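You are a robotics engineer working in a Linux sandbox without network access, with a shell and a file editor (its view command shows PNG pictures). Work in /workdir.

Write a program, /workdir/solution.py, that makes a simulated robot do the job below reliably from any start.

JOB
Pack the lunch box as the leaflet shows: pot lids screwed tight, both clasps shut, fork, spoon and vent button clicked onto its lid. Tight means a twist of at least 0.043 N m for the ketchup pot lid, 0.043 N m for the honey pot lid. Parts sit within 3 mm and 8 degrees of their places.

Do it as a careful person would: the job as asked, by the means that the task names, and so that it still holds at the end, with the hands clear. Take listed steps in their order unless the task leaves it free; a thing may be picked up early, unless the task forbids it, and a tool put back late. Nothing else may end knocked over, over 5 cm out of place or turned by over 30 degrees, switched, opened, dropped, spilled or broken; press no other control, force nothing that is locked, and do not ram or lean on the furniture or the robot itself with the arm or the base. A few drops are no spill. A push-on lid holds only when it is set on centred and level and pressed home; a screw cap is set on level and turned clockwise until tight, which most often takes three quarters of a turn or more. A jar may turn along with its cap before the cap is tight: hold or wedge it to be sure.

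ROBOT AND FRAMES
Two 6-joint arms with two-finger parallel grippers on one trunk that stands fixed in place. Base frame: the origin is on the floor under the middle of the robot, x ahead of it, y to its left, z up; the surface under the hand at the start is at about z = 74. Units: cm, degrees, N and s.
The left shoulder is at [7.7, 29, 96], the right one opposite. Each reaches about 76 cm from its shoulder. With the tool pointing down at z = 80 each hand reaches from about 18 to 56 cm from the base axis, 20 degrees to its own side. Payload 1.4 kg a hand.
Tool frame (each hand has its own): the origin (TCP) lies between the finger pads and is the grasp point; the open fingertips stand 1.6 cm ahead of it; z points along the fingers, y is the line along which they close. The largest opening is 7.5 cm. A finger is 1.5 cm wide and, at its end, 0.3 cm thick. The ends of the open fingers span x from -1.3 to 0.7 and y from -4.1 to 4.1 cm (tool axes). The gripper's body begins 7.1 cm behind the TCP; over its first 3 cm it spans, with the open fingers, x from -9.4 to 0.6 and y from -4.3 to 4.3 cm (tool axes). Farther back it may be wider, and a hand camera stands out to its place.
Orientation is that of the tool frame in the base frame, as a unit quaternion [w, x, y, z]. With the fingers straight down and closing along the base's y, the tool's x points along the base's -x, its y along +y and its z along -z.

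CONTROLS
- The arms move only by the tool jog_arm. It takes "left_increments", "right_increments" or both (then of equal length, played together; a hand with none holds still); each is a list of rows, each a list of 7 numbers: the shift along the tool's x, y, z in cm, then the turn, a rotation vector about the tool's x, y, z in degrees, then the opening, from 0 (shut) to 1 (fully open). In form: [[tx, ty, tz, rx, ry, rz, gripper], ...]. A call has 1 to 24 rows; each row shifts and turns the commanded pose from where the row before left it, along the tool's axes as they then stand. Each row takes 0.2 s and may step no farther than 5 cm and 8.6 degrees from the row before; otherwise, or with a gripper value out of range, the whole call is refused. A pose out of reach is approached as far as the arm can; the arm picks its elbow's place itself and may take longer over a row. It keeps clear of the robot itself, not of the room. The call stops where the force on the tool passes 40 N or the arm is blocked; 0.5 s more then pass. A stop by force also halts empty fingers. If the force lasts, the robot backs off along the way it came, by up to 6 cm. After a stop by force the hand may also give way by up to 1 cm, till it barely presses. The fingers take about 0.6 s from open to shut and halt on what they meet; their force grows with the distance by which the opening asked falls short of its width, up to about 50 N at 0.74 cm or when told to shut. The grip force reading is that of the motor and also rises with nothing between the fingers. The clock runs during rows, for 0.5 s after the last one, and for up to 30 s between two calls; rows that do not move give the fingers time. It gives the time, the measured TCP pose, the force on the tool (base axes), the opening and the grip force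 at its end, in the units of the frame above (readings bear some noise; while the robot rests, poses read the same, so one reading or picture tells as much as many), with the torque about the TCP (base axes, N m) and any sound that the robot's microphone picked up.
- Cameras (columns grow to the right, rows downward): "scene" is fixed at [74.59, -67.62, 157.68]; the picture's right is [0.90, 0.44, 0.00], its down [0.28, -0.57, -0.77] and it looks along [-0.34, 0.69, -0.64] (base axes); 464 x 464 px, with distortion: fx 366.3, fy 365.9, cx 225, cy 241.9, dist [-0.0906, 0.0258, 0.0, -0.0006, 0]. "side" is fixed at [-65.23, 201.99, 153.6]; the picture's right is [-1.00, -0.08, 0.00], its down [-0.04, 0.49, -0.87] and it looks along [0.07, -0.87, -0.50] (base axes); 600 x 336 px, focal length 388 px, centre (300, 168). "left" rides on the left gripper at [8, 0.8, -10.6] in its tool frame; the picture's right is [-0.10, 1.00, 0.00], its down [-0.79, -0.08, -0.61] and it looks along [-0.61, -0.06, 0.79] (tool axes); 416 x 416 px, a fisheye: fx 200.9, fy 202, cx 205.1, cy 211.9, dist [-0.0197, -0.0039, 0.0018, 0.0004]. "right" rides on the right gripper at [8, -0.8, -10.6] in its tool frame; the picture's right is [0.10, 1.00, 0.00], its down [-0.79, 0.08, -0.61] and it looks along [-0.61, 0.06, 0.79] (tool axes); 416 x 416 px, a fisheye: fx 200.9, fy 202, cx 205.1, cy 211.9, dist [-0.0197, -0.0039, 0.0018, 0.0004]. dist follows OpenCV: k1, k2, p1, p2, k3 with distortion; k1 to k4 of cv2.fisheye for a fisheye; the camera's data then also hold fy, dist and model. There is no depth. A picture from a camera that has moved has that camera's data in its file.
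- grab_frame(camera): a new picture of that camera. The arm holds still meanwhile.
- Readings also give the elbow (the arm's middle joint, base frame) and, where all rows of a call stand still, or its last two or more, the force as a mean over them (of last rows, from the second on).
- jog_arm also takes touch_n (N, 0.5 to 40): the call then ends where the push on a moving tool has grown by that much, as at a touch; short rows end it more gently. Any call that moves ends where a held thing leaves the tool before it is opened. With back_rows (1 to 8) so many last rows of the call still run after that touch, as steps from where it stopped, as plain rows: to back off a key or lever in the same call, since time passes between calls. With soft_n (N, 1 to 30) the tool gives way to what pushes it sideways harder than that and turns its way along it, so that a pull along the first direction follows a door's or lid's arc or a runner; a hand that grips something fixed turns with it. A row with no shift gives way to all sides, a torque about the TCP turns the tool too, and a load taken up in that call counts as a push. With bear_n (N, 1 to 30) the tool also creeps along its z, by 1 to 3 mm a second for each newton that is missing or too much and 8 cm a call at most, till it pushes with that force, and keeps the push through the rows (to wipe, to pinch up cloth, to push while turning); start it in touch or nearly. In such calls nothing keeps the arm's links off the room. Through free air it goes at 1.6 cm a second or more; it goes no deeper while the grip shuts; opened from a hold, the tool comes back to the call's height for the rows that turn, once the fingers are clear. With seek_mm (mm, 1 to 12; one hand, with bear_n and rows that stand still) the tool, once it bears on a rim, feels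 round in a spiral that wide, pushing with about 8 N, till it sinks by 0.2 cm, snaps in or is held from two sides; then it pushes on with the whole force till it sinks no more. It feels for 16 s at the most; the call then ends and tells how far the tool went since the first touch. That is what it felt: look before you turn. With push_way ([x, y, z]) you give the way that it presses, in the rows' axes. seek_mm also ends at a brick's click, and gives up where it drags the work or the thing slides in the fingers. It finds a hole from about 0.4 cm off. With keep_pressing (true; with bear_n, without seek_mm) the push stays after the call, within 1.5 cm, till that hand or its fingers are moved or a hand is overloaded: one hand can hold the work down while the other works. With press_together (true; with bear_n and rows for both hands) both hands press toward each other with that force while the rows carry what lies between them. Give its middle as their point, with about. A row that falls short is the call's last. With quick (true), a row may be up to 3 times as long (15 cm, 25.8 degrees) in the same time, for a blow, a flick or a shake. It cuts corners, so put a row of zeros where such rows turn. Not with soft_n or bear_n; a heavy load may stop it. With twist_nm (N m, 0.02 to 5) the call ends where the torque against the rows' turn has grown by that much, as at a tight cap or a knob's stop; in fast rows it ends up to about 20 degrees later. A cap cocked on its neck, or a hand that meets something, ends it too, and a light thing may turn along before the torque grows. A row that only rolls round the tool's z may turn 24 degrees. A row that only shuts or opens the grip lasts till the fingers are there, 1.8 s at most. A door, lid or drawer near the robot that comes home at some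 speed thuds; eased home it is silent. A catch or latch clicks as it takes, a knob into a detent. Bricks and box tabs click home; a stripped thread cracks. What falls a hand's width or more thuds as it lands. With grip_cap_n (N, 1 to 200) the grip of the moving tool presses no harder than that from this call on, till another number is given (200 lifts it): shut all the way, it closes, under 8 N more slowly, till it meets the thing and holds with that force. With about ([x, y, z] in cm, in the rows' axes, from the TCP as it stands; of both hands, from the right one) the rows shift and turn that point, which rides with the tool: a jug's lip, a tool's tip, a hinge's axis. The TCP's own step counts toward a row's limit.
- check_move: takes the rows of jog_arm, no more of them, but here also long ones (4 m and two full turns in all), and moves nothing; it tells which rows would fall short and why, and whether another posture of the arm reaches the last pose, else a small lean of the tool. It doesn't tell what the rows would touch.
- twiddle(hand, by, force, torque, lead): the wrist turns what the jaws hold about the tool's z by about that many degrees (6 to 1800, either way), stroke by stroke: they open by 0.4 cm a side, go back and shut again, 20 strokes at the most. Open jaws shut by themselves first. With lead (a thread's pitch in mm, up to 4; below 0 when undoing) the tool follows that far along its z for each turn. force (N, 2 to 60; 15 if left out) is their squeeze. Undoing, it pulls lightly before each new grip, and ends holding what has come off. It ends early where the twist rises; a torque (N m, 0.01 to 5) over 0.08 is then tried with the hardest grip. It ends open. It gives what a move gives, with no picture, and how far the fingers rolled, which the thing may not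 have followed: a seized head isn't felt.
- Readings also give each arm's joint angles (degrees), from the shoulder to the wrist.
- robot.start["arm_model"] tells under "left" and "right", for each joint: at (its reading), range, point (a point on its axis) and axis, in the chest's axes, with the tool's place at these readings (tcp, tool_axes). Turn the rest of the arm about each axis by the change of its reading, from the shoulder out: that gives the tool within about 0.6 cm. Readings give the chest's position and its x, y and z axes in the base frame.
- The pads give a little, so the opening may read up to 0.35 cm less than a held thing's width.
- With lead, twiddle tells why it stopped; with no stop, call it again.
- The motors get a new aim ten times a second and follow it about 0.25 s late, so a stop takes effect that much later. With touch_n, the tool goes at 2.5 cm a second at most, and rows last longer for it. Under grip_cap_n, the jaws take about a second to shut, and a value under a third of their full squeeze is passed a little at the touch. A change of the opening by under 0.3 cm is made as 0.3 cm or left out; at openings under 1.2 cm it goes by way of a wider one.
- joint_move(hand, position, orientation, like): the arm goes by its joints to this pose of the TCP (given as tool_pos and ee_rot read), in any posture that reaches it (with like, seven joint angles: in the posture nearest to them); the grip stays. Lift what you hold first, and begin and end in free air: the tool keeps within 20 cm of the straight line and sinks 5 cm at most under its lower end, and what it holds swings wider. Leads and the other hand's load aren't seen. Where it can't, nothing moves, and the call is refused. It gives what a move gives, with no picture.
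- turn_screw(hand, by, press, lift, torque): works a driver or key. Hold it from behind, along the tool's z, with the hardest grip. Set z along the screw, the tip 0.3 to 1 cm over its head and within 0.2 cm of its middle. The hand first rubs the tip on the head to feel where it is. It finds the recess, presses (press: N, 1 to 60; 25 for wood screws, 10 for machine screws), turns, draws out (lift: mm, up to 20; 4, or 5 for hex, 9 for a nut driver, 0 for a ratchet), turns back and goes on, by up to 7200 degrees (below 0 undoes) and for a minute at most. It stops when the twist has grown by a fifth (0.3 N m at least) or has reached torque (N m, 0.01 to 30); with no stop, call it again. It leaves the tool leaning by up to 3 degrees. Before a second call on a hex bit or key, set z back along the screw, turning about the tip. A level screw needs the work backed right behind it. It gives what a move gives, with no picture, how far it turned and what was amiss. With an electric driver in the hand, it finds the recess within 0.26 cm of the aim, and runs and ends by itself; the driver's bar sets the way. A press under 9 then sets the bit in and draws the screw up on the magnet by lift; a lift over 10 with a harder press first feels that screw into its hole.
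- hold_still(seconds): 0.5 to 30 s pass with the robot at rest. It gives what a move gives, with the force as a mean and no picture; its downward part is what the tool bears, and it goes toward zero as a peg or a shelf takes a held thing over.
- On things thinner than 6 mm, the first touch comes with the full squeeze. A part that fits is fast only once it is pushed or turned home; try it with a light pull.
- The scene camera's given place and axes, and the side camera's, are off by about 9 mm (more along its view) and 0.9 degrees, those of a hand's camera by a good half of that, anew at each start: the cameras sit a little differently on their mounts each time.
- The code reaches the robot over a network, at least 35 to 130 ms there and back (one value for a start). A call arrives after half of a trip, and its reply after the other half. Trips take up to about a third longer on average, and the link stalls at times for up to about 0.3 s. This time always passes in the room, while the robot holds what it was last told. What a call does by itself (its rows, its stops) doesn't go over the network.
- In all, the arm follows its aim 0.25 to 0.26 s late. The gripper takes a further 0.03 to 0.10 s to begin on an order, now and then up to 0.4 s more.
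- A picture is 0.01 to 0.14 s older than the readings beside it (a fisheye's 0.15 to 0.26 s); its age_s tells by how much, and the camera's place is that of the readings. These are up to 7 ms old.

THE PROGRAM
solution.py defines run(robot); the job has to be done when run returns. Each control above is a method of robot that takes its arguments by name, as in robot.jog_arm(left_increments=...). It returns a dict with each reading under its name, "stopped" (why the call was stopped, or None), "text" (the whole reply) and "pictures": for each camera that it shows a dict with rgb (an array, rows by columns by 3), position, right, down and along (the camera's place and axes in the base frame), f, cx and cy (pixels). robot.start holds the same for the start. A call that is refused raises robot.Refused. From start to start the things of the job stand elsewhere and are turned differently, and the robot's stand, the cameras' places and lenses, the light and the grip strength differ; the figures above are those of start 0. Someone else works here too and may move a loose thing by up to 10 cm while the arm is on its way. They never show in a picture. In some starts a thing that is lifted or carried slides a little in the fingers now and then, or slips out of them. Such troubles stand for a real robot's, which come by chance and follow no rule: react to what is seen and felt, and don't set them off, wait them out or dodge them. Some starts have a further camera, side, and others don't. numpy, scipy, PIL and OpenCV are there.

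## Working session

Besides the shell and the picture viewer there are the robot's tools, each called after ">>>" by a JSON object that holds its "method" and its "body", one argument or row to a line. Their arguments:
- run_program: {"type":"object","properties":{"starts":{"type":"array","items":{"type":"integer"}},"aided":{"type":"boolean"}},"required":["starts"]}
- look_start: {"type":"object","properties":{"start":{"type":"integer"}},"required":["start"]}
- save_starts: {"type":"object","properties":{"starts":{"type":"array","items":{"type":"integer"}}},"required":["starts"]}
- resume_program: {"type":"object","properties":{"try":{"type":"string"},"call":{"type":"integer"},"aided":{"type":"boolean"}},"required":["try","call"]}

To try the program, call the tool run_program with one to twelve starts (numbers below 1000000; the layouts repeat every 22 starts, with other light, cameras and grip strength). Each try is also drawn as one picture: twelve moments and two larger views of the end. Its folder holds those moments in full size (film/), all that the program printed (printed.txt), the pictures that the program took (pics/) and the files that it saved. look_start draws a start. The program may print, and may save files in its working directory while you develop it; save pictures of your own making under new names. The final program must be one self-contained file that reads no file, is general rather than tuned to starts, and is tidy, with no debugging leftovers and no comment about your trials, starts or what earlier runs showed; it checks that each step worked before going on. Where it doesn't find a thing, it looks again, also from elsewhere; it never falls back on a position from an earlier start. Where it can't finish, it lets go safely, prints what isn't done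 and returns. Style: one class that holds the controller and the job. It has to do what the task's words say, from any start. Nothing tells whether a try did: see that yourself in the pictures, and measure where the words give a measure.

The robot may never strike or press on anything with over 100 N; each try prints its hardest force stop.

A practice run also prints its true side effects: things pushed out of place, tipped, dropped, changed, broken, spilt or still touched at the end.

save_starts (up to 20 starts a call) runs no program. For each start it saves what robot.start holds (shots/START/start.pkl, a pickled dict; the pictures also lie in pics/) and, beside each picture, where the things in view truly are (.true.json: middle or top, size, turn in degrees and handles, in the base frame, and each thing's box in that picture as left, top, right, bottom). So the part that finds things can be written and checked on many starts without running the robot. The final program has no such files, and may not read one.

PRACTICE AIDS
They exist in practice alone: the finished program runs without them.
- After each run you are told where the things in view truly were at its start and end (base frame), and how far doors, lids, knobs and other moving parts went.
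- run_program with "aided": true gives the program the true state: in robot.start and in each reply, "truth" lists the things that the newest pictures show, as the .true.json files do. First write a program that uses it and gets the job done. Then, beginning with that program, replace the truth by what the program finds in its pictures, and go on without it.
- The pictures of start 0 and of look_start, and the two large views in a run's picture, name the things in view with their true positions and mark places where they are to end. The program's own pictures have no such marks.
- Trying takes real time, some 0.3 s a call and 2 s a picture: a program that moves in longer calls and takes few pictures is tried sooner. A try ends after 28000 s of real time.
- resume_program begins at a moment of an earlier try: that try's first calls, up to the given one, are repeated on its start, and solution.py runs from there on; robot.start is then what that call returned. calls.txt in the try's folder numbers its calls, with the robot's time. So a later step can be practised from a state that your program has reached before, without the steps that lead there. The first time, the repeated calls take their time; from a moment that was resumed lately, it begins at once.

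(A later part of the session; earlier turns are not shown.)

```bash
cd /workdir && cat src/a_geom.py src/b_vision.py
```

```text
"""Packs the lunch box as its leaflet shows.

Units are cm, degrees and N.  Poses are 4 x 4 matrices in the base frame.
"""
from functools import lru_cache
from types import SimpleNamespace as Record

import cv2
import numpy as np
from scipy.optimize import linear_sum_assignment, linprog
from scipy.spatial import ConvexHull
from scipy.spatial.transform import Rotation

# ---------------------------------------------------------------- poses

X, Y, Z = np.eye(3)


def rot(vector):
    """Rotation matrix of a rotation vector in degrees."""
    return cv2.Rodrigues(np.radians(np.asarray(vector, float)))[0]


def rotvec(matrix):
    return np.degrees(Rotation.from_matrix(matrix[:3, :3]).as_rotvec())


def pose(position=(0, 0, 0), turn=(0, 0, 0)):
    out = np.eye(4)
    out[:3, :3] = rot(turn) if np.ndim(turn) == 1 else turn
    out[:3, 3] = position
    return out


def inv(T):
    return pose(-T[:3, :3].T @ T[:3, 3], T[:3, :3].T)


def carry(T, points):
    return np.asarray(points, float) @ T[:3, :3].T + T[:3, 3]


def nudged(T, step):
    """T shifted by step[:3] and turned about its own origin by step[3:], in base axes."""
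    step = np.asarray(step, float)
    return pose(T[:3, 3] + step[:3], rot(step[3:]) @ T[:3, :3])


def moved(T, shift):
    return pose(T[:3, 3] + shift, T[:3, :3])


def gap(A, B):
    """The step that nudges B into A."""
    return np.r_[A[:3, 3] - B[:3, 3], rotvec(A[:3, :3] @ B[:3, :3].T)]


def between(A, B, part):
    return nudged(A, gap(B, A) * part)


def heading(T):
    return np.degrees(np.arctan2(T[1, 0], T[0, 0]))


def lean(T):
    return np.degrees(np.arccos(np.clip(T[2, 2], -1, 1)))


def wrapped(angle, period=360):
    return (angle + period / 2) % period - period / 2


def norm(v):
    return np.linalg.norm(v, axis=-1)


def unit(v):
    return v / np.maximum(norm(v), 1e-9)[..., None]


# ---------------------------------------------------------------- the arms

SIDE = {"left": 1, "right": -1}
DOWN = np.diag([-1.0, 1.0, -1.0])
WRIST_TO_TCP = np.array([4.4, 0, 16.63])
UPPER_ARM, FOREARM, WRIST_LINK = 26.4, np.array([24.5, 0, 6.0]), 7.4
JOINT_LOW = np.array([-148, -88, 22, -88, 2, -118])
JOINT_HIGH = np.array([173, 118, 175, 88, 178, 118])


def tool_axes(yaw=0.0, pitch=0.0):
    """Fingers down, then swung away from the camera by pitch and turned by yaw."""
    return rot(yaw * Z) @ rot(-pitch * Y) @ DOWN


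def chain(hand, q):
    """Place and axis of each joint, and the tool's pose."""
    s = SIDE[hand]
    links = (((6, 30 * s, 96), -s * Z, q[0]), ((2, 0, 0), Y, q[1]),
             (UPPER_ARM * Z, Y, q[2] - 90), (FOREARM, Y, q[3] - 90),
             (-WRIST_LINK * Z, s * X, q[4] - 90), ((0, 0, 0), s * Z, q[5]))
    T, places, axes = np.eye(4), [], []
    for offset, axis, angle in links:
        T = T @ pose(offset, axis * angle)
        places.append(T[:3, 3])
        axes.append(T[:3, :3] @ axis)
    return np.array(places), np.array(axes), T @ pose(DOWN @ WRIST_TO_TCP, DOWN)


def forward(hand, q):
    return chain(hand, q)[2]


def inverse(hand, T):
    """Joint angles of one or many tool poses, elbow up; not a number beyond the arm's length."""
    s = SIDE[hand]
    x, y, z = np.moveaxis(T[..., :3, 3] - T[..., :3, :3] @ WRIST_TO_TCP - (6, 30 * s, 96), -1, 0)
    swing = np.arctan2(y, x)
    first, second, third = np.moveaxis(T[..., :3, :3] @ DOWN, (-2, -1), (0, 1))
    outward, across = np.cos(swing) * first + np.sin(swing) * second, np.cos(swing) * second - np.sin(swing) * first
    pitch, side = np.arctan2(outward[2], third[2]), -np.arcsin(np.clip(across[2], -1, 1))
    roll = np.arctan2(across[0], across[1])
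    out, up = np.hypot(x, y) - 2 + WRIST_LINK * np.sin(pitch), z + WRIST_LINK * np.cos(pitch)
    fore = norm(FOREARM)
    cosine = (out ** 2 + up ** 2 - UPPER_ARM ** 2 - fore ** 2) / (2 * UPPER_ARM * fore)
    bend = np.arccos(np.where(np.abs(cosine) <= 1, cosine, np.nan))
    shoulder = np.arctan2(out, up) - np.arctan2(fore * np.sin(bend), UPPER_ARM + fore * cosine)
    elbow = bend + np.arctan2(FOREARM[2], FOREARM[0])
    return np.degrees(np.stack([-s * swing, shoulder, elbow, pitch - shoulder - elbow + np.pi,
                                np.pi / 2 + s * side, s * roll], -1))


def allowed(q, margin=0.0):
    return ((q > JOINT_LOW + margin) & (q < JOINT_HIGH - margin)).all(-1)


# What sets the true tool apart from the read one, as rows of six: the joints' zero errors, their
# sag per N m, their slack, a nudge of the shoulder and a nudge of the tool.
ERRORS_MEAN = np.array([[0] * 6, [0, 0.07, 0, 0.4, 0.7, 0], [-0.14, -0.03, 0, -0.02, -0.07, -0.04],
                        [0, 0, 0, 0, -0.55, 0], [0, 0, -0.08, 0.15, -0.5, 0]])
ERRORS_SPREAD = np.array([[0.8, 1.4, 1.4, 1.8, 1.8, 1.8], [0.01, 0.04, 0.08, 0.25, 0.4, 0.1], [0.04] * 6,
                          [0.15, 0.15, 0.15, 0.25, 0.3, 0.05], [0.05, 0.05, 0.08, 0.2, 0.2, 0.1]])
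LINK_MASSES = np.array([0, 1.4, 1.0, 0.47, 0.4, 0.7])
JOINT_PLAY = np.array([0.25, 0.7, 0.45, 0.38, 0.42, 0.42])  # how far friction holds a joint behind its aim
STIFFNESS = np.array([1.4, 1.4, 1.4, 0.175, 0.175, 0.175])  # N m per degree
READING_NOISE = np.array([0.012, 0.012, 0.012, 0.04, 0.04, 0.04])


def jacobian(hand, q):
    """How the tool is nudged by one degree of each joint."""
    places, axes, T = chain(hand, q)
    return np.c_[np.cross(np.radians(axes), T[:3, 3] - places), axes].T


def gravity_torques(hand, q):
    places, axes, T = chain(hand, q)
    middles = np.r_[(places[:4] + places[1:5]) / 2, [places[4], carry(T, (-4.4, 0, -10))]]
    beyond = np.triu(np.ones((6, 6))) * LINK_MASSES
    moments = beyond @ middles - beyond.sum(1)[:, None] * places
    return 0.0981 * np.sum(np.cross(moments, -Z) * axes, 1)


def shoulder_nudge(hand, step):
    shoulder = pose((6, 30 * SIDE[hand], 96))
    return nudged(shoulder, step) @ inv(shoulder)


def true_tool(hand, q, way, errors):
    """Where the tool really is at joint readings q, which were last driven the given way."""
    zero, sag, slack, shoulder, tool = errors
    links = q + zero + sag * gravity_torques(hand, q + zero) + slack * way
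    return shoulder_nudge(hand, shoulder) @ forward(hand, links) @ pose(tool[:3], tool[3:])


def rough_joints(hand, T, errors):
    """The joint readings that really bring the tool to one or many poses, leaving sag and slack aside."""
    zero, _, _, shoulder, tool = errors
    return inverse(hand, inv(shoulder_nudge(hand, shoulder)) @ T @ inv(pose(tool[:3], tool[3:]))) - zero


def true_joints(hand, T, errors):
    """The joint readings that really bring the tool to T, leaving the slack aside; None if it is too far."""
    q = rough_joints(hand, T, errors)
    return None if np.isnan(q).any() else q - errors[1] * gravity_torques(hand, q + errors[0])


def shifted_origin(lever):
    """Turns a nudge of a frame into the same motion of a frame that lies `lever` farther on."""
    out = np.eye(6)
    out[:3, 3:] = np.radians(np.cross(np.eye(3), lever).T)
    return out


def error_slopes(hand, q, way):
    """How the tool is nudged by each of the arm's errors."""
    J, T = jacobian(hand, q), forward(hand, q)
    return np.c_[J, J * gravity_torques(hand, q), J * way,
                 shifted_origin(T[:3, 3] - (6, 30 * SIDE[hand], 96)), np.kron(np.eye(2), T[:3, :3])]
# ---------------------------------------------------------------- solids


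def solid(points, colour=None, alike=None):
    """A convex solid: its planes, and its edges with the faces at their sides.

    Solids that are `alike` in colour do not show against each other.
    """
    points = np.asarray(points, float)
    hull = ConvexHull(points)
    faces = np.repeat(np.arange(len(hull.simplices)), 3)
    others = hull.neighbors.ravel()
    ends = np.stack([np.roll(hull.simplices, k, 1).ravel() for k in (1, 2)], 1)
    bent = np.sum(hull.equations[faces, :3] * hull.equations[others, :3], 1) < 1 - 1e-7
    keep = bent & (faces < others)
    middle = (points.min(0) + points.max(0)) / 2
    return Record(points=points[hull.vertices], ends=points[ends[keep]], colour=colour, alike=alike or colour,
                  sides=hull.equations[np.stack([faces[keep], others[keep]], 1)],
                  planes=np.unique(hull.equations.round(4), axis=0),
                  middle=middle, radius=norm(points - middle).max())


def slab(size, at=(0, 0, 0), corner=0.0, edge=0.0):
    """Points of a block about `at`, with rounded upright corners and rounded rims."""
    half, out = np.array(size) / 2, []
    corner = max(corner, edge)
    for a in np.radians([0, 45, 90] if edge else [0]):
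        inset, z = edge * (1 - np.cos(a)), half[2] - edge * (1 - np.sin(a))
        for b in np.radians(np.linspace(0, 90, 5 if corner > 0.3 else 3) if corner else [0]):
            p = half[:2] - corner + (corner - inset) * np.array([np.cos(b), np.sin(b)])
            out += [(i * p[0], j * p[1], k * z) for i in (-1, 1) for j in (-1, 1) for k in (-1, 1)]
    return np.array(out) + at


def lathe(profile, at=(0, 0, 0), stretch=1.0, count=32):
    """Points of a round body from (radius, height) pairs; stretch makes it oval along x."""
    a = np.arange(count) * 2 * np.pi / count
    grow = 2 / (1 + np.cos(np.pi / count))
    return np.concatenate([np.c_[r * grow * stretch * np.cos(a), r * grow * np.sin(a), z + 0 * a]
                           for r, z in profile]) + at


def entry(body, T, origin, directions):
    """How far along each ray the solid at pose T begins; infinite where it is missed."""
    start = T[:3, :3].T @ (origin - T[:3, 3])
    rays = directions @ T[:3, :3]
    out = np.full(len(rays), np.inf)
    to_middle = body.middle - start
    along = rays @ to_middle
    near = (to_middle @ to_middle - along ** 2 < body.radius ** 2) & (along > -body.radius)
    if near.any():
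        slope = rays[near] @ body.planes[:, :3].T
        t = -(body.planes[:, :3] @ start + body.planes[:, 3]) / np.where(slope == 0, 1e-12, slope)
        first = np.where(slope < 0, t, -np.inf).max(1)
        last = np.where(slope >= 0, t, np.inf).min(1)
        out[near] = np.where((first < last) & (last > 0), first, np.inf)
    return out


# ---------------------------------------------------------------- pictures

# Hue, its leeway, and the saturations between which a pixel begins to count.
COLOURS = {"teal": (183, 17, 0.16, 0.36), "green": (122, 32, 0.12, 0.28),
           "blue": (217, 14, 0.18, 0.36), "purple": (268, 24, 0.16, 0.32),
           "pink": (341, 15, 0.2, 0.38), "red": (4, 12, 0.28, 0.5),
           "orange": (21, 9, 0.38, 0.55), "amber": (41, 14, 0.42, 0.62),
           "yellow": (47, 17, 0.26, 0.44), "cream": (50, 13, 0.18, 0.32)}


def make_view(picture, T, gains=(1, 1, 1)):
    """A fisheye picture, taken from camera pose T, with what the fitting needs of it."""
    rgb = picture["rgb"].astype(np.float32) * np.float32(gains)
    rows, columns = np.indices(rgb.shape[:2])
    centre = np.array([picture["cx"], picture["cy"]], float)
    return Record(T=T, f=np.array([picture["f"], picture["fy"]], float), centre=centre,
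                  dist=np.array(picture["dist"], float), picture=picture, tints={}, blockers=[],
                  hsv=cv2.cvtColor(cv2.GaussianBlur(rgb, (0, 0), 0.7) / 255, cv2.COLOR_RGB2HSV),
                  mix=cv2.cvtColor(rgb, cv2.COLOR_RGB2YCrCb) * np.float32([0.3, 1, 1]),
                  valid=np.hypot(columns - centre[0], rows - centre[1]) < 1.07 * picture["f"])


def channels(view):
    return cv2.split(cv2.cvtColor(view.hsv, cv2.COLOR_HSV2RGB) * 255)


def stretch(view, angle):
    k, a2 = view.dist, angle ** 2
    return 1 + a2 * (k[0] + a2 * (k[1] + a2 * (k[2] + a2 * k[3])))


def project(view, points):
    local = (points - view.T[:3, 3]) @ view.T[:3, :3]
    off = np.maximum(norm(local[..., :2]), 1e-9)
    angle = np.arctan2(off, local[..., 2])
    return local[..., :2] * (angle * stretch(view, angle) / off)[..., None] * view.f + view.centre


def sight(view, pixels):
    """Unit directions, in base axes, that the pixels look along."""
    flat = (np.asarray(pixels, float) - view.centre) / view.f
    angle = bent = np.maximum(norm(flat), 1e-9)
    for _ in range(4):
        angle = bent / stretch(view, angle)
    local = np.concatenate([flat * (np.sin(angle) / bent)[..., None], np.cos(angle)[..., None]], -1)
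    return local @ view.T[:3, :3].T


def at_height(view, pixels, z):
    way = sight(view, pixels)
    return view.T[:3, 3] + way * ((z - view.T[2, 3]) / np.minimum(way[..., 2], -1e-3))[..., None]


def sample(image, pixels):
    grid = np.ascontiguousarray(pixels, np.float32).reshape(len(pixels), -1, 2)
    out = cv2.remap(image, grid, None, cv2.INTER_LINEAR, borderMode=cv2.BORDER_REPLICATE)
    return out.reshape(pixels.shape[:-1] + image.shape[2:])


def in_picture(view, pixels):
    size = np.array(view.valid.shape[::-1])
    index = np.clip(np.rint(pixels), 0, size - 1).astype(int)
    return view.valid[index[..., 1], index[..., 0]] & ((pixels > 2) & (pixels < size - 3)).all(-1)


def ramp(x, low, high):
    return np.clip((x - low) / (high - low), 0, 1)


def tint(view, colour):
    """How well each pixel has this colour, from 0 to 1."""
    if colour not in view.tints:
        hue, saturation, value = cv2.split(view.hsv)
        if colour == "dark":
            match = (1 - ramp(value, 0.2, 0.5)) * (1 - ramp(saturation * value, 0.08, 0.2))
        elif colour == "white":
            around = cv2.medianBlur(np.uint8(np.clip(value[::4, ::4], 0, 1) * 255), 25) / np.float32(255)
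            around = cv2.resize(around, value.shape[::-1])
            match = ramp(value / (around + 0.02), 1.0, 1.3) * (1 - ramp(saturation, 0.22, 0.36))
        else:
            middle, leeway, low, high = COLOURS[colour]
            match = (1 - ramp(np.abs(wrapped(hue - middle)), 0.8 * leeway, 1.5 * leeway)) \
                * ramp(saturation, low, high) * ramp(saturation * value, 0.03, 0.07)
            if colour in ("yellow", "cream"):  # pale tops burn out
                match = np.minimum(match + ramp(value, 0.88, 0.96) * ramp(tint(view, "white"), 0.15, 0.5), 1)
        view.tints[colour] = np.uint8(match * 255)
    return view.tints[colour] / np.float32(255)


# ---------------------------------------------------------------- maps of the table

MAP_CORNER, MAP_CELL, MAP_SHAPE = np.array([14.0, -66.0]), 0.25, (272, 512)


def cell_places(cells):
    return MAP_CORNER + MAP_CELL * np.asarray(cells, float)


def unhidden(view):
    """1 where a pixel shows the room, 0 where it shows a known thing in the way."""
    pixels = np.indices(np.array(view.valid.shape) // 4)[::-1].reshape(2, -1).T * 4 + 1.5
    rays = sight(view, pixels)
    hit = np.min([entry(body, T, view.T[:3, 3], rays) for body, T in view.blockers], 0) < np.inf
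    hit = cv2.dilate(np.uint8(hit.reshape(len(view.valid) // 4, -1)), np.ones((3, 3)))
    return np.float32(view.valid & (cv2.resize(hit, view.valid.shape[::-1]) == 0))


def mapper(views, z):
    """Gives a function that averages one image of each view over the level plane at z."""
    plane = np.dstack([cell_places(np.indices(MAP_SHAPE).transpose(1, 2, 0)), np.full(MAP_SHAPE, z)])
    layers = []
    for view in views:
        pixels, ray = np.float32(project(view, plane)), plane - view.T[:3, 3]
        layers.append((pixels, np.float32(sample(unhidden(view), pixels) * in_picture(view, pixels)
                                          * (ray[..., 2] / norm(ray) ** 2 * 30) ** 2)))
    total = sum(weight for _, weight in layers) + 0.01
    return lambda image: sum(sample(image(view), pixels) * weight for view, (pixels, weight) in zip(views, layers)) / total


def largest_patch(mask):
    """Middle, heading, length and breadth of the rectangle around a map's largest patch."""
    count, labels, stats, _ = cv2.connectedComponentsWithStats(np.uint8(mask))
    if count < 2:
        return None
    cells = np.argwhere(labels == 1 + np.argmax(stats[1:, cv2.CC_STAT_AREA]))
    middle, size, angle = cv2.minAreaRect(np.float32(cell_places(cells)))
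    return np.array(middle), angle + 90 * (size[1] > size[0]), max(size), min(size)


# ---------------------------------------------------------------- fitting outlines


def outline(view, bodies, T, spacing=2.5, margin=2.0):
    """Points on the bodies' outline that nothing hides, with their pixels and outward normals.

    A body without a colour gives no outline and only hides the others.
    """
    eye = view.T[:3, 3]
    local_eye = T[:3, :3].T @ (eye - T[:3, 3])
    points, outward, owner = [], [], []
    for index, body in enumerate(bodies):
        facing = body.sides[..., :3] @ local_eye + body.sides[..., 3] > 0
        shown = facing[:, 0] != facing[:, 1]
        if not body.colour or not shown.any():
            continue
        ends = body.ends[shown]
        a, b = unit(ends[:, 0] - local_eye), unit(ends[:, 1] - local_eye)
        normal = unit(np.cross(a, b))
        normal *= np.sign(np.sum(normal * body.sides[shown, :, :3].sum(1), 1))[:, None]
        length = np.r_[0, np.cumsum(norm(a - b))] * view.f[0]
        steps = np.arange(spacing / 2, length[-1], spacing)
        edge = np.searchsorted(length, steps) - 1
        part = (steps - length[edge]) / (length[edge + 1] - length[edge])
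        points.append(ends[edge, 0] + part[:, None] * (ends[edge, 1] - ends[edge, 0]))
        outward.append(normal[edge])
        owner.append(np.full(len(edge), index))
    if not points:
        return None
    points, owner = carry(T, np.concatenate(points)), np.concatenate(owner)
    outward = np.concatenate(outward) @ T[:3, :3].T
    pixels, distance = project(view, points), norm(points - eye)
    along = project(view, points + 0.01 * np.cross(outward, unit(points - eye))) - pixels
    normals = unit(along[:, ::-1] * (1, -1))
    normals *= np.sign(np.sum(normals * (project(view, points + 0.01 * outward) - pixels), 1))[:, None]
    keep = in_picture(view, pixels + 3 * normals) & in_picture(view, pixels - 3 * normals)
    if keep.sum() < 3:
        return None
    points, pixels, normals, distance, owner = (v[keep] for v in (points, pixels, normals, distance, owner))
    outer, inner = sight(view, pixels + margin * normals), sight(view, pixels - margin * normals)
    colours = np.array([body.colour or "" for body in bodies])[owner]
    alike = np.array([body.alike or "" for body in bodies])[owner]
    keep = np.ones(len(points), bool)
    for index, body in enumerate(bodies if len(bodies) > 1 else ()):
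        reach = entry(body, T, eye, outer)
        hides = (reach < distance - 0.6) | ((alike == body.alike) & (reach < np.inf))
        keep &= ~(hides & (owner != index))
    for body, place in view.blockers:
        reach = entry(body, place, eye, np.r_[outer, inner]).reshape(2, -1)
        keep &= (reach.min(0) > distance - 0.1) & ((alike != body.alike) | (reach[0] == np.inf))
    if keep.sum() < 3:
        return None
    return Record(points=points[keep], pixels=pixels[keep], normals=normals[keep], colours=colours[keep])


def find_edges(view, line, reach):
    """Where, along each normal, the picture shows the outline, and how clearly."""
    fine = reach <= 3
    step = 0.5 if fine else 1.0
    offsets = np.arange(-reach - 3, reach + 3.01, step)
    grid = line.pixels[:, None] + offsets[:, None] * line.normals[:, None]
    match = np.zeros(grid.shape[:2], np.float32)
    for colour in set(line.colours):
        match[line.colours == colour] = sample(tint(view, colour), grid[line.colours == colour])
    pad = int(3 / step)
    total = np.cumsum(np.pad(match, ((0, 0), (1, 0))), 1)
    index = np.arange(pad, len(offsets) - pad)
    drop = (total[:, index] - total[:, index - pad] - total[:, index + pad + 1] + total[:, index + 1]) / pad
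    mix = sample(view.mix, grid)
    change = mix[:, index - 1] + mix[:, index - 2] - mix[:, index + 1] - mix[:, index + 2]
    score = norm(change)
    score[line.colours == "dark"] = -2 * change[line.colours == "dark", :, 0]
    white = line.colours == "white"  # lighter or darker than what is around it, as the light falls
    score[white] = np.hypot(120 * change[white, :, 0] / (mix[white][:, index, 0] + 8), norm(change[white, :, 1:]))
    drop[white] = np.maximum(drop[white], 0.3 if fine else score[white] / 80)
    score = np.maximum(score if fine else drop, 0) * in_picture(view, grid[:, index])
    best = np.argmax(score * (1 - 0.4 * (offsets[index] / reach) ** 2), 1).clip(1, len(index) - 2)
    rows = np.arange(len(best))
    for _ in range(2):
        best = (best + np.argmax([score[rows, best + k] for k in (-1, 0, 1)], 0) - 1).clip(1, len(index) - 2)
    before, peak, after = (score[rows, best + k] for k in (-1, 0, 1))
    shift = np.clip(0.5 * (before - after) / np.minimum(before - 2 * peak + after, -1e-6), -1, 1)
    weight = ramp(peak, 4, 16) * ramp(drop[rows, best], -0.05, 0.3) if fine else ramp(peak, 0.1, 0.6)
    return offsets[index][best] + shift * step, weight * (peak >= np.maximum(before, after))


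def slopes(view, line, T):
    """How far the outline moves outward, in pixels, with each way of nudging pose T."""
    by_shift = np.stack([np.sum((project(view, line.points + 0.01 * axis) - line.pixels) * line.normals, 1)
                         for axis in (X, Y, Z)], 1) / 0.01
    return np.c_[by_shift, np.radians(np.cross(line.points - T[:3, 3], by_shift))]


def fit(sights, T, spread, reaches=(10, 6, 3, 2, 2), prior=None):
    """Moves bodies from pose T until their outline lies on the pictures' edges.

    sights are pairs of a view and the bodies; spread is how far the pose may be from the prior
    (six numbers, or a covariance).  The result tells the pose and how much of the outline was met.
    """
    prior = T if prior is None else prior
    belief = np.linalg.inv(spread) if np.ndim(spread) == 2 else np.diag(1 / np.square(spread))
    out = Record(T=T, cov=np.linalg.inv(belief), weight=np.zeros((6, 6)), support=0.0, count=0, miss=np.inf)
    for reach in reaches:
        lines = [(view, outline(view, bodies, out.T, 2.5 if reach <= 3 else 4.0)) for view, bodies in sights]
        terms = [(slopes(view, line, out.T), *find_edges(view, line, reach)) for view, line in lines if line]
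        if not terms:
            return out
        slope, error, weight = map(np.concatenate, zip(*terms))
        step, off = np.zeros(6), gap(out.T, prior)
        noise = 0.7 if reach <= 3 else 0.4 * reach
        for width in (1.0 * reach, 0.5 * reach, 0.3 * reach, 0.25 * reach):
            trust = weight / (1 + ((error - slope @ step) / max(width, 0.8)) ** 2) ** 2 / noise ** 2
            normal = slope.T @ (slope * trust[:, None])
            step = np.linalg.solve(normal + belief, slope.T @ (trust * error) - belief @ off)
        left = np.abs(error - slope @ step)
        met = weight * (left < 1.2)
        out = Record(T=nudged(out.T, step), cov=np.linalg.inv(normal + belief), weight=normal, support=met.mean(),
                     count=met.sum(), miss=np.sqrt(met @ left ** 2 / max(met.sum(), 1e-6)))
    return out


def rating(found):
    return found.support * (1.2 - 0.6 * min(found.miss, 1))
```

```bash
cd /workdir && cat src/c_parts.py
```

```text
# ---------------------------------------------------------------- the gripper

CAMERA_AT = np.array([8.0, 0.8, -10.6])
MOUNT_SPREAD = np.array([0.4, 0.4, 0.5, 0.3, 0.3, 0.3])
POSE_NOISE = np.array([0.04, 0.04, 0.04, 0.12, 0.12, 0.12])
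WIDEST, TIP = 7.5, 1.6
FINGER_TIP = [(0.65, 0, TIP), (0.65, 0.27, TIP), (-0.38, 0, TIP), (-0.38, 0.15, TIP)]
FINGER_KINK = [(0.65, 0, -1.04), (0.65, 0.72, -1.04), (-1.2, 0, 0.93), (-1.2, 0.15, 0.93)]
FINGER_ROOT = [(0.65, 0.28, -5), (0.65, 2.34, -5), (-6.35, 0.28, -5), (-6.35, 0.5, -5)]
FINGER_BASE = [(x, y, z) for x in (0.9, -8) for y in (0.2, 3.1) for z in (-4.7, -7)]
PALM = solid(slab((10.4, 9.4, 10), (-4.2, 0, -11.3)), alike="dark")


def nominal_mount(hand):
    """The hand camera's pose in the tool frame, as built."""
    s = SIDE[hand]
    return pose(CAMERA_AT * (1, s, 1), rot((90 + 5.6 * s) * Z) @ rot(-37.75 * X))


@lru_cache(maxsize=200)
def gripper(width):
    parts = ((FINGER_TIP + FINGER_KINK, "dark"), (FINGER_KINK + FINGER_ROOT, "dark"), (FINGER_BASE, None))
    return [solid((np.array(points) + (0, width / 2 + 0.01, 0)) * (1, s, 1), colour, "dark")
            for s in (1, -1) for points, colour in parts] + [PALM]


@lru_cache(maxsize=200)
def gripper_points(width):
    """Points on the fingers' backs, the hand's body and its camera."""
    z = np.linspace(TIP, -5, 15)
    thickness, back = np.interp(z, (-5, -1.04, TIP), (2.34, 0.72, 0.27)), np.interp(z, (-5, 0.93, TIP), (-7.2, -1.2, -0.38))
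    finger = np.concatenate([np.c_[x, side * thickness, z] for side, count in ((1, 5), (0, 2))
                             for x in np.linspace(back, 0.65, count)] + [np.array(FINGER_BASE) * (1, 0.8, 1)])
    finger += (0, width / 2, 0)
    body = [(x, y, -7.1) for x in np.linspace(-9.4, 0.6, 5) for y in np.linspace(-4.5, 4.5, 5)]
    camera = [(x, y, z) for x, z in ((6, -10), (8, -9.3), (10.8, -10.2)) for y in (-2.5, 0, 2.5)]
    return np.concatenate([finger, finger * (1, -1, 1), body, camera])


def pinching(point, axes):
    """The tool pose whose fingertips close on a point, the lowest of them level with it."""
    low = (np.array(FINGER_TIP + FINGER_KINK) @ axes.T)[:, 2].min()
    middle = axes @ (-0.1, 0, 1.1)
    return pose(np.subtract(point, (*middle[:2], low)), axes)


# ---------------------------------------------------------------- the lunch box and its parts
# Each part's origin lies under its middle and its x runs lengthwise; the box's x points to the rings.

TABLE, MAT, MAT_SIZE = 74.0, 74.8, np.array([73.6, 34.1])
FLOOR = 0.4
HINGE, CLASP_OPEN, CLASP_SHUT = np.array([12.15, 0, 3.94]), -6.0, 90.0
LID_TOP = 1.1


def block(colour, size, corner=0.0, edge=0.0, at=(0, 0, 0), alike=None):
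    return solid(slab(size, np.add(at, size[2] / 2 * Z), corner, edge), colour, alike)


def disc(colour, radius, height, edge, at=(0, 0, 0), alike=None, stretch=1.0):
    rim = [(radius - edge * (1 - np.cos(a)), edge * (1 - np.sin(a))) for a in np.radians([0, 45, 90])]
    return solid(lathe(rim + [(r, height - z) for r, z in rim], at, stretch), colour, alike)


def pot(colour, alike=None):
    return [disc(colour, 2.02, 2.75, 0.1, alike=alike), disc(colour, 1.85, 0.9, 0.1, 2.47 * Z, alike)]


def cup(colour):
    return [solid(lathe([(2.19, 0), (2.82, 2.56), (2.8, 2.6)]), colour)]


def fork_head(start, end, half, thickness, at):
    neck = [(x, s * y, z) for x, y in ((start, 0.48), (3.2, half), (3.4, half))
            for s in (1, -1) for z in (0, thickness)]
    return [solid(np.add(neck, at), "orange")] + [
        block("orange", (end - 3.2, 0.42, thickness), at=np.add(at, (end / 2 + 1.6, k * (half - 0.21), 0)))
        for k in (-1, 0, 1)]


def clasp_frame(end, angle):
    """The frame of the clasp at one end of the box (1 or -1), raised by this angle."""
    return pose(turn=(90 - 90 * end) * Z) @ pose(HINGE, -angle * Y)


@lru_cache(maxsize=200)
def clasp(end, angle):
    return [solid(carry(clasp_frame(end, angle), slab(size, at)), "orange")
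            for size, at in (((2.97, 5.92, 0.32), (1.4, 0, 0)), ((0.32, 5.92, 1.16), (2.73, 0, 0.42)))]


def prism(size, corner=0.0, at=(0, 0), wall=None):
    """An upright obstacle; with a wall's thickness it is hollow."""
    return Record(size=np.array(size), corner=corner, at=np.array([*at, 0]), wall=wall)


def kind(size, period, bodies, width, tips, squeeze, alongs=(0,), prisms=None):
    """A kind of part.  It looks the same after a turn by `period` (0 if round).  It is held over `width`
    at one of the places `alongs`, with the fingertips `tips` above its foot and a force of `squeeze`."""
    corner = size[0] / 2 if period == 0 else min(size[1] / 2, 0.6)
    return Record(size=np.array(size), corner=corner, period=period, bodies=bodies, colour=bodies[0].colour,
                  width=width, tips=tips, squeeze=squeeze, alongs=alongs, prisms=prisms or [prism(size, corner)])


BOX_SHELL = solid(np.r_[slab((23.5, 14.97, 1), 5.1 * Z, 0.87, 0.08), slab((23.19, 14.66, 2), Z, 0.87, 0.33)], "teal")
BOX_LUGS = [block(None, (0.9, 8.2, 1.0), at=(12.1 * end, 0, 3.45)) for end in (1, -1)]
BOX_WALLS = [block(None, size, at=np.multiply(at, side)) for side in (1, -1)
             for size, at in (((23.3, 0.3, 5.6), (0, 7.33, 0)), ((0.3, 14.8, 5.6), (11.6, 0, 0)))]
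LID_BODIES = [
    block("green", (23.7, 15.2, 0.06), 1.0, at=(LID_TOP - 0.06) * Z),
    block("teal", (7.95, 1.31, 2.1), 0.3, 0.3, 0.75 * Z),
    disc("teal", 0.385, 0.72, 0.03, (-8.03, 0, LID_TOP)),
    disc("purple", 1.365, 0.02, 0.005, (3.62, -4.425, LID_TOP), stretch=1.525),
    *fork_head(1.4, 5.85, 1.1, 0.02, (0, 4.425, LID_TOP)),
    *[block("teal", (0.76, 0.3, 0.58), 0.06, 0.06, (x, y + side, LID_TOP))
      for x in (-4.71, 0.71) for y in (-4.425, 4.425) for side in (-0.873, 0.873)]]
BUTTON_BODIES = [solid(lathe([(1.08, 1.12), (1.04, 1.25), (0.92, 1.32)]), "white"),
                 solid(lathe([(1.04, 0), (1.06, 1.2)]), "white", "shade")]
TOMATO = solid(lathe([(1.47 * np.sin(a), 1.39 * (1 - np.cos(a))) for a in np.radians(np.arange(7.5, 180, 15))]), "red")

BOX_PRISMS = [prism((23.2, 14.67, 5.6), 0.72, wall=0.3), prism((23, 14.5, FLOOR)),
              *[prism((3.4, 8.2, 4.8), at=(13.45 * end, 0)) for end in (1, -1)],
              *[prism((1.15, 0.6, 4.7), at=(x, y)) for x in (-3.9, 3.9) for y in (-6.9, 6.9)]]
LID_PRISMS = [prism((23.7, 15.2, LID_TOP), 1.0), prism((7.95, 1.31, 2.85)), prism((0.8, 0.8, 1.8), 0.4, (-8.03, 0)),
              *[prism((0.76, 2.05, 1.7), at=(x, y)) for x in (-4.71, 0.71) for y in (-4.425, 4.425)]]
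CUP_PRISMS = [prism((5.4, 5.4, 2.6), 2.7, wall=0.25)]
CUP_TAPER = 13.5

KINDS = {
    "box": kind((29.5, 15.0, 5.6), 360, [BOX_SHELL], 0.7, 3.2, 30, (0, -7.8, 7.8), BOX_PRISMS),
    "rack": kind((10.4, 6.6, 1.7), 180, [block(None, (10.2, 6.2, 1.6))], 0, 0, 0),
    "divider": kind((14.2, 0.4, 4.5), 180, [block("green", (14.2, 0.4, 4.5))], 0.4, 2.4, 30, (0, -2, 2)),
    "ice pack": kind((12.5, 4.2, 1.4), 180, [block("blue", (12.5, 4.15, 1.42), 0.5, 0.45)], 4.2, 0.6, 20,
                     (0, -1.5, 1.5, -3.5, 3.5)),
    "bread": kind((9.7, 3.5, 1.65), 180, [block("yellow", (9.6, 3.48, 1.65), 0.7, 0.3)], 3.5, 0.3, 3.5),
    "purple cup": kind((5.6, 5.6, 2.6), 0, cup("purple"), 0.6, 1.1, 4, prisms=CUP_PRISMS),
    "pink cup": kind((5.6, 5.6, 2.6), 0, cup("pink"), 0.6, 1.1, 4, prisms=CUP_PRISMS),
    "cheese": kind((3.4, 3.4, 2.0), 0, [disc("cream", 1.68, 2.0, 0.42, alike="yellow")], 3.35, 1.1, 3.5),
    "tomato": kind((3.0, 3.0, 2.8), 0, [TOMATO], 2.95, 1.05, 3.5),
    "honey pot": kind((4.1, 4.1, 3.4), 0, pot("amber", "yellow"), 4.05, 1.6, 15),
    "ketchup pot": kind((4.1, 4.1, 3.4), 0, pot("red"), 4.05, 1.6, 15),
    "honey pot lid": kind((4.3, 4.3, 1.2), 0, [disc("yellow", 2.14, 1.2, 0.08)], 4.3, 0.45, 20),
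    "ketchup pot lid": kind((4.3, 4.3, 1.2), 0, [disc("red", 2.14, 1.2, 0.08)], 4.3, 0.45, 20),
    "box lid": kind((23.7, 15.2, 2.85), 360, LID_BODIES, 1.3, 1.45, 45, (0, -2, 2), LID_PRISMS),
    "vent button": kind((2.2, 2.2, 1.3), 0, BUTTON_BODIES, 2.1, 0.3, 30),
    "spoon": kind((11.4, 2.6, 1.1), 360, [block("purple", (7.35, 1.2, 1.12), 0.25, 0.25, -2.02 * X),
                                          disc("purple", 1.31, 0.28, 0.03, (3.64, 0, 0.03), stretch=1.56)],
                  1.2, 0.25, 35, (-2.05,)),
    "fork": kind((11.4, 2.1, 1.1), 360, [block("orange", (7.35, 1.22, 1.12), 0.25, 0.25, -2.02 * X),
                                         *fork_head(1.45, 5.65, 1.04, 0.25, 0.03 * Z)], 1.2, 0.25, 35, (-2.05,))}


@lru_cache(maxsize=None)
def squashed(name):
    """The shapes that a kind may take between the fingers."""
    shares = {"bread": (1, 0.93, 0.86, 0.79), "cup": (1, 0.92, 0.84, 0.76, 0.68)}.get(name.split()[-1], ())
    return [[solid(body.points * (1, share, 1), body.colour) for body in KINDS[name].bodies]
            for share in shares] or [KINDS[name].bodies]


def step(name, at, way, turn=0, drop=0.0, care=1.0, on=None):
    """A step of the leaflet: a part's place in the box, the way it is put there, how far over the place
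    the fingers have to let go, and the part that it is centred on."""
    return Record(name=name, place=pose(at, turn * Z), way=way, drop=drop, care=care, on=on)


LID_FOOT = 5.0
STEPS = [step("divider", (-3.9, 0, FLOOR), "slot", 90, care=2),
         step("divider", (3.9, 0, FLOOR), "slot", 90, care=2),
         step("ice pack", (-7.8, 0, FLOOR), "lay", 90, drop=0.5),
         step("bread", (-7.8, 0, FLOOR + 1.42), "lay", 90),
         step("bread", (-7.8, 0, FLOOR + 3.04), "lay", 90),
         step("purple cup", (0, -3.6, FLOOR), "lay"),
         step("pink cup", (0, 3.6, FLOOR), "lay"),
         step("cheese", (0, -3.6, FLOOR + 0.2), "lay", drop=0.85, on="purple cup"),
         step("tomato", (0, 3.6, FLOOR + 0.2), "lay", drop=0.45, on="pink cup"),
         step("honey pot", (7.8, -3.6, FLOOR), "seat", care=1.5),
         step("ketchup pot", (7.8, 3.6, FLOOR), "seat", care=1.5),
         step("honey pot lid", (7.8, -3.6, FLOOR + 2.8), "screw", care=2, on="honey pot"),
         step("ketchup pot lid", (7.8, 3.6, FLOOR + 2.8), "screw", care=2, on="ketchup pot"),
         step("box lid", (0, 0, LID_FOOT), "cover", care=2),
         step("vent button", (-8.03, 0, LID_FOOT + LID_TOP), "click", care=2),
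         step("spoon", (0.05, -4.425, LID_FOOT + LID_TOP), "click", care=2),
         step("fork", (0.05, 4.425, LID_FOOT + LID_TOP), "click", care=2)]
TURN_STEP = 15
PARKING, HANDING_OVER, HOPELESS = 2.5, 3.5, 100  # what one more move, or a part left out, costs in planning


@lru_cache(maxsize=None)
def holds(name):
    """The ways to hold a kind: grips (tool poses in the part's frame) with their awkwardness, the turns
    that leave the part looking the same, and the tool pose for each grip under each turn.
    Grips that are not square to the part serve only to fetch it nearer."""
    part = KINDS[name]
    frames = [(pose((along, 0, 0), flip * Z), abs(along - part.alongs[0]) / 2)
              for along in part.alongs for flip in ((0, 180) if part.period == 360 else (0,))]
    if name.endswith("cup"):
        frames = [(pose((0, side * 1.93, 0), -side * CUP_TAPER * X), 0) for side in (1, -1)]
    if name == "box":
        frames = [(moved(T, side * 7.33 * Y), cost) for T, cost in frames for side in (1, -1)]
    middle = pose((part.tips + 0.3) * Z)
    slants = [(0, 0)]
    if part.period and name not in ("box", "divider"):
        slants = [(roll, skew) for skew in ((0, 30, -30) if name != "box lid" else (0,)) for roll in (0, 13, -13)]
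    grips, costs, skews, square = zip(*[
        (T @ middle @ pose(turn=skew * Z) @ pose(turn=roll * X) @ inv(middle)
         @ pinching(part.tips * Z, tool_axes(0, pitch)),
         cost + (pitch / (20 if pitch > 0 else 12)) ** 2 + abs(roll) / 4 + abs(skew) / 4, skew, roll == skew == 0)
        for roll, skew in slants for T, cost in frames
        for pitch in range(21 if skew else 0 if roll else -21, 36, 7)])
    turns = np.array([pose(turn=angle * Z) for angle in range(0, 360, part.period or TURN_STEP)])
    tools = turns @ np.array(grips)[:, None]
    spans = part.width / np.cos(np.radians(skews)) + 1.5 * np.abs(np.tan(np.radians(skews)))
    hands = np.array([gripper_points(round(span + 0.2, 1)) for span in spans])
    return Record(grips=grips, costs=np.array(costs), skews=skews, spans=spans, square=np.array(square),
                  turns=turns, tools=tools, points=carry_all(tools, hands[:, None]).astype(np.float32))


def footprint(name):
    """Points that, each widened by the kind's corner, cover its footprint."""
    half = KINDS[name].size[:2] / 2 - KINDS[name].corner
    return np.array([(x, y, 0) for x in np.linspace(-half[0], half[0], int(half[0] + 1.9))
                     for y in np.linspace(-half[1], half[1], int(half[1] + 1.9))])


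def carry_all(poses, points):
    return points @ np.swapaxes(poses[..., :3, :3], -1, -2) + poses[..., None, :3, 3]


def rounded_distance(points, size, corner):
    """How far points lie outside a rounded rectangle about the origin; below zero inside it."""
    beyond = np.abs(points[..., :2]) - np.asarray(size)[:2] / 2 + corner
    return norm(np.maximum(beyond, 0)) + np.minimum(beyond.max(-1), 0) - corner


def beside(name, points):
    """How far points in a part's own frame lie beside its footprint."""
    if name == "mat":
        return rounded_distance(points, MAT_SIZE, 1.0)
    return rounded_distance(points, KINDS[name].size, KINDS[name].corner)


@lru_cache(maxsize=None)
def sole(name):
    """Points of the face that a kind stands on."""
    grid = np.mgrid[-12:12.1:0.25, -8:8.1:0.25, :1].reshape(3, -1).T
    inside = -beside(name, grid) - {"purple cup": 0.6, "pink cup": 0.6, "tomato": 0.9}.get(name, 0.1)
    return grid[(inside >= 0) & (inside < 0.3) | (inside >= 0) & (grid % 1 == 0).all(1)]


def candidates(name, votes, angles, count):
    """The places and headings at which a map best shows a footprint with nothing around it."""
    half = int(norm((MAT_SIZE if name == "mat" else KINDS[name].size)[:2]) / 2 / MAP_CELL) + 7
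    grid = (np.indices((2 * half + 1,) * 2).transpose(1, 2, 0) - half) * MAP_CELL
    best, turned, out = np.zeros(MAP_SHAPE, np.float32), np.zeros(MAP_SHAPE), []
    for angle in angles:
        away = beside(name, grid @ rot(angle * Z)[:2, :2])
        inside, band = (away < 0) & (away > -2), (away > 0.2) & (away < 1.4)
        score = cv2.filter2D(votes, -1, np.float32(inside / inside.sum() - band / band.sum()))
        turned[score > best], best = angle, np.maximum(best, score)
    while len(out) < count and best.max() > 0.12:
        cell = np.unravel_index(np.argmax(best), MAP_SHAPE)
        out.append(pose((*cell_places(cell), MAT), turned[cell] * Z))
        cv2.circle(best, tuple(map(int, cell[::-1])), 10, 0, -1)
    return out


def overlaps(part, name, T):
    """Whether a thing of this kind at T would lie where the part does."""
    return min(beside(part.name, (inv(part.T) @ T)[:3, 3]), beside(name, (inv(T) @ part.T)[:3, 3])) < 0.5


def spacing(name, poses, things):
    """How far a kind's footprint stays from all the things, at one or many poses."""
    points = carry_all(poses, footprint(name))
    return np.min([beside(other, carry(inv(T), points)).min(-1) for other, T in things], 0) - KINDS[name].corner
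```

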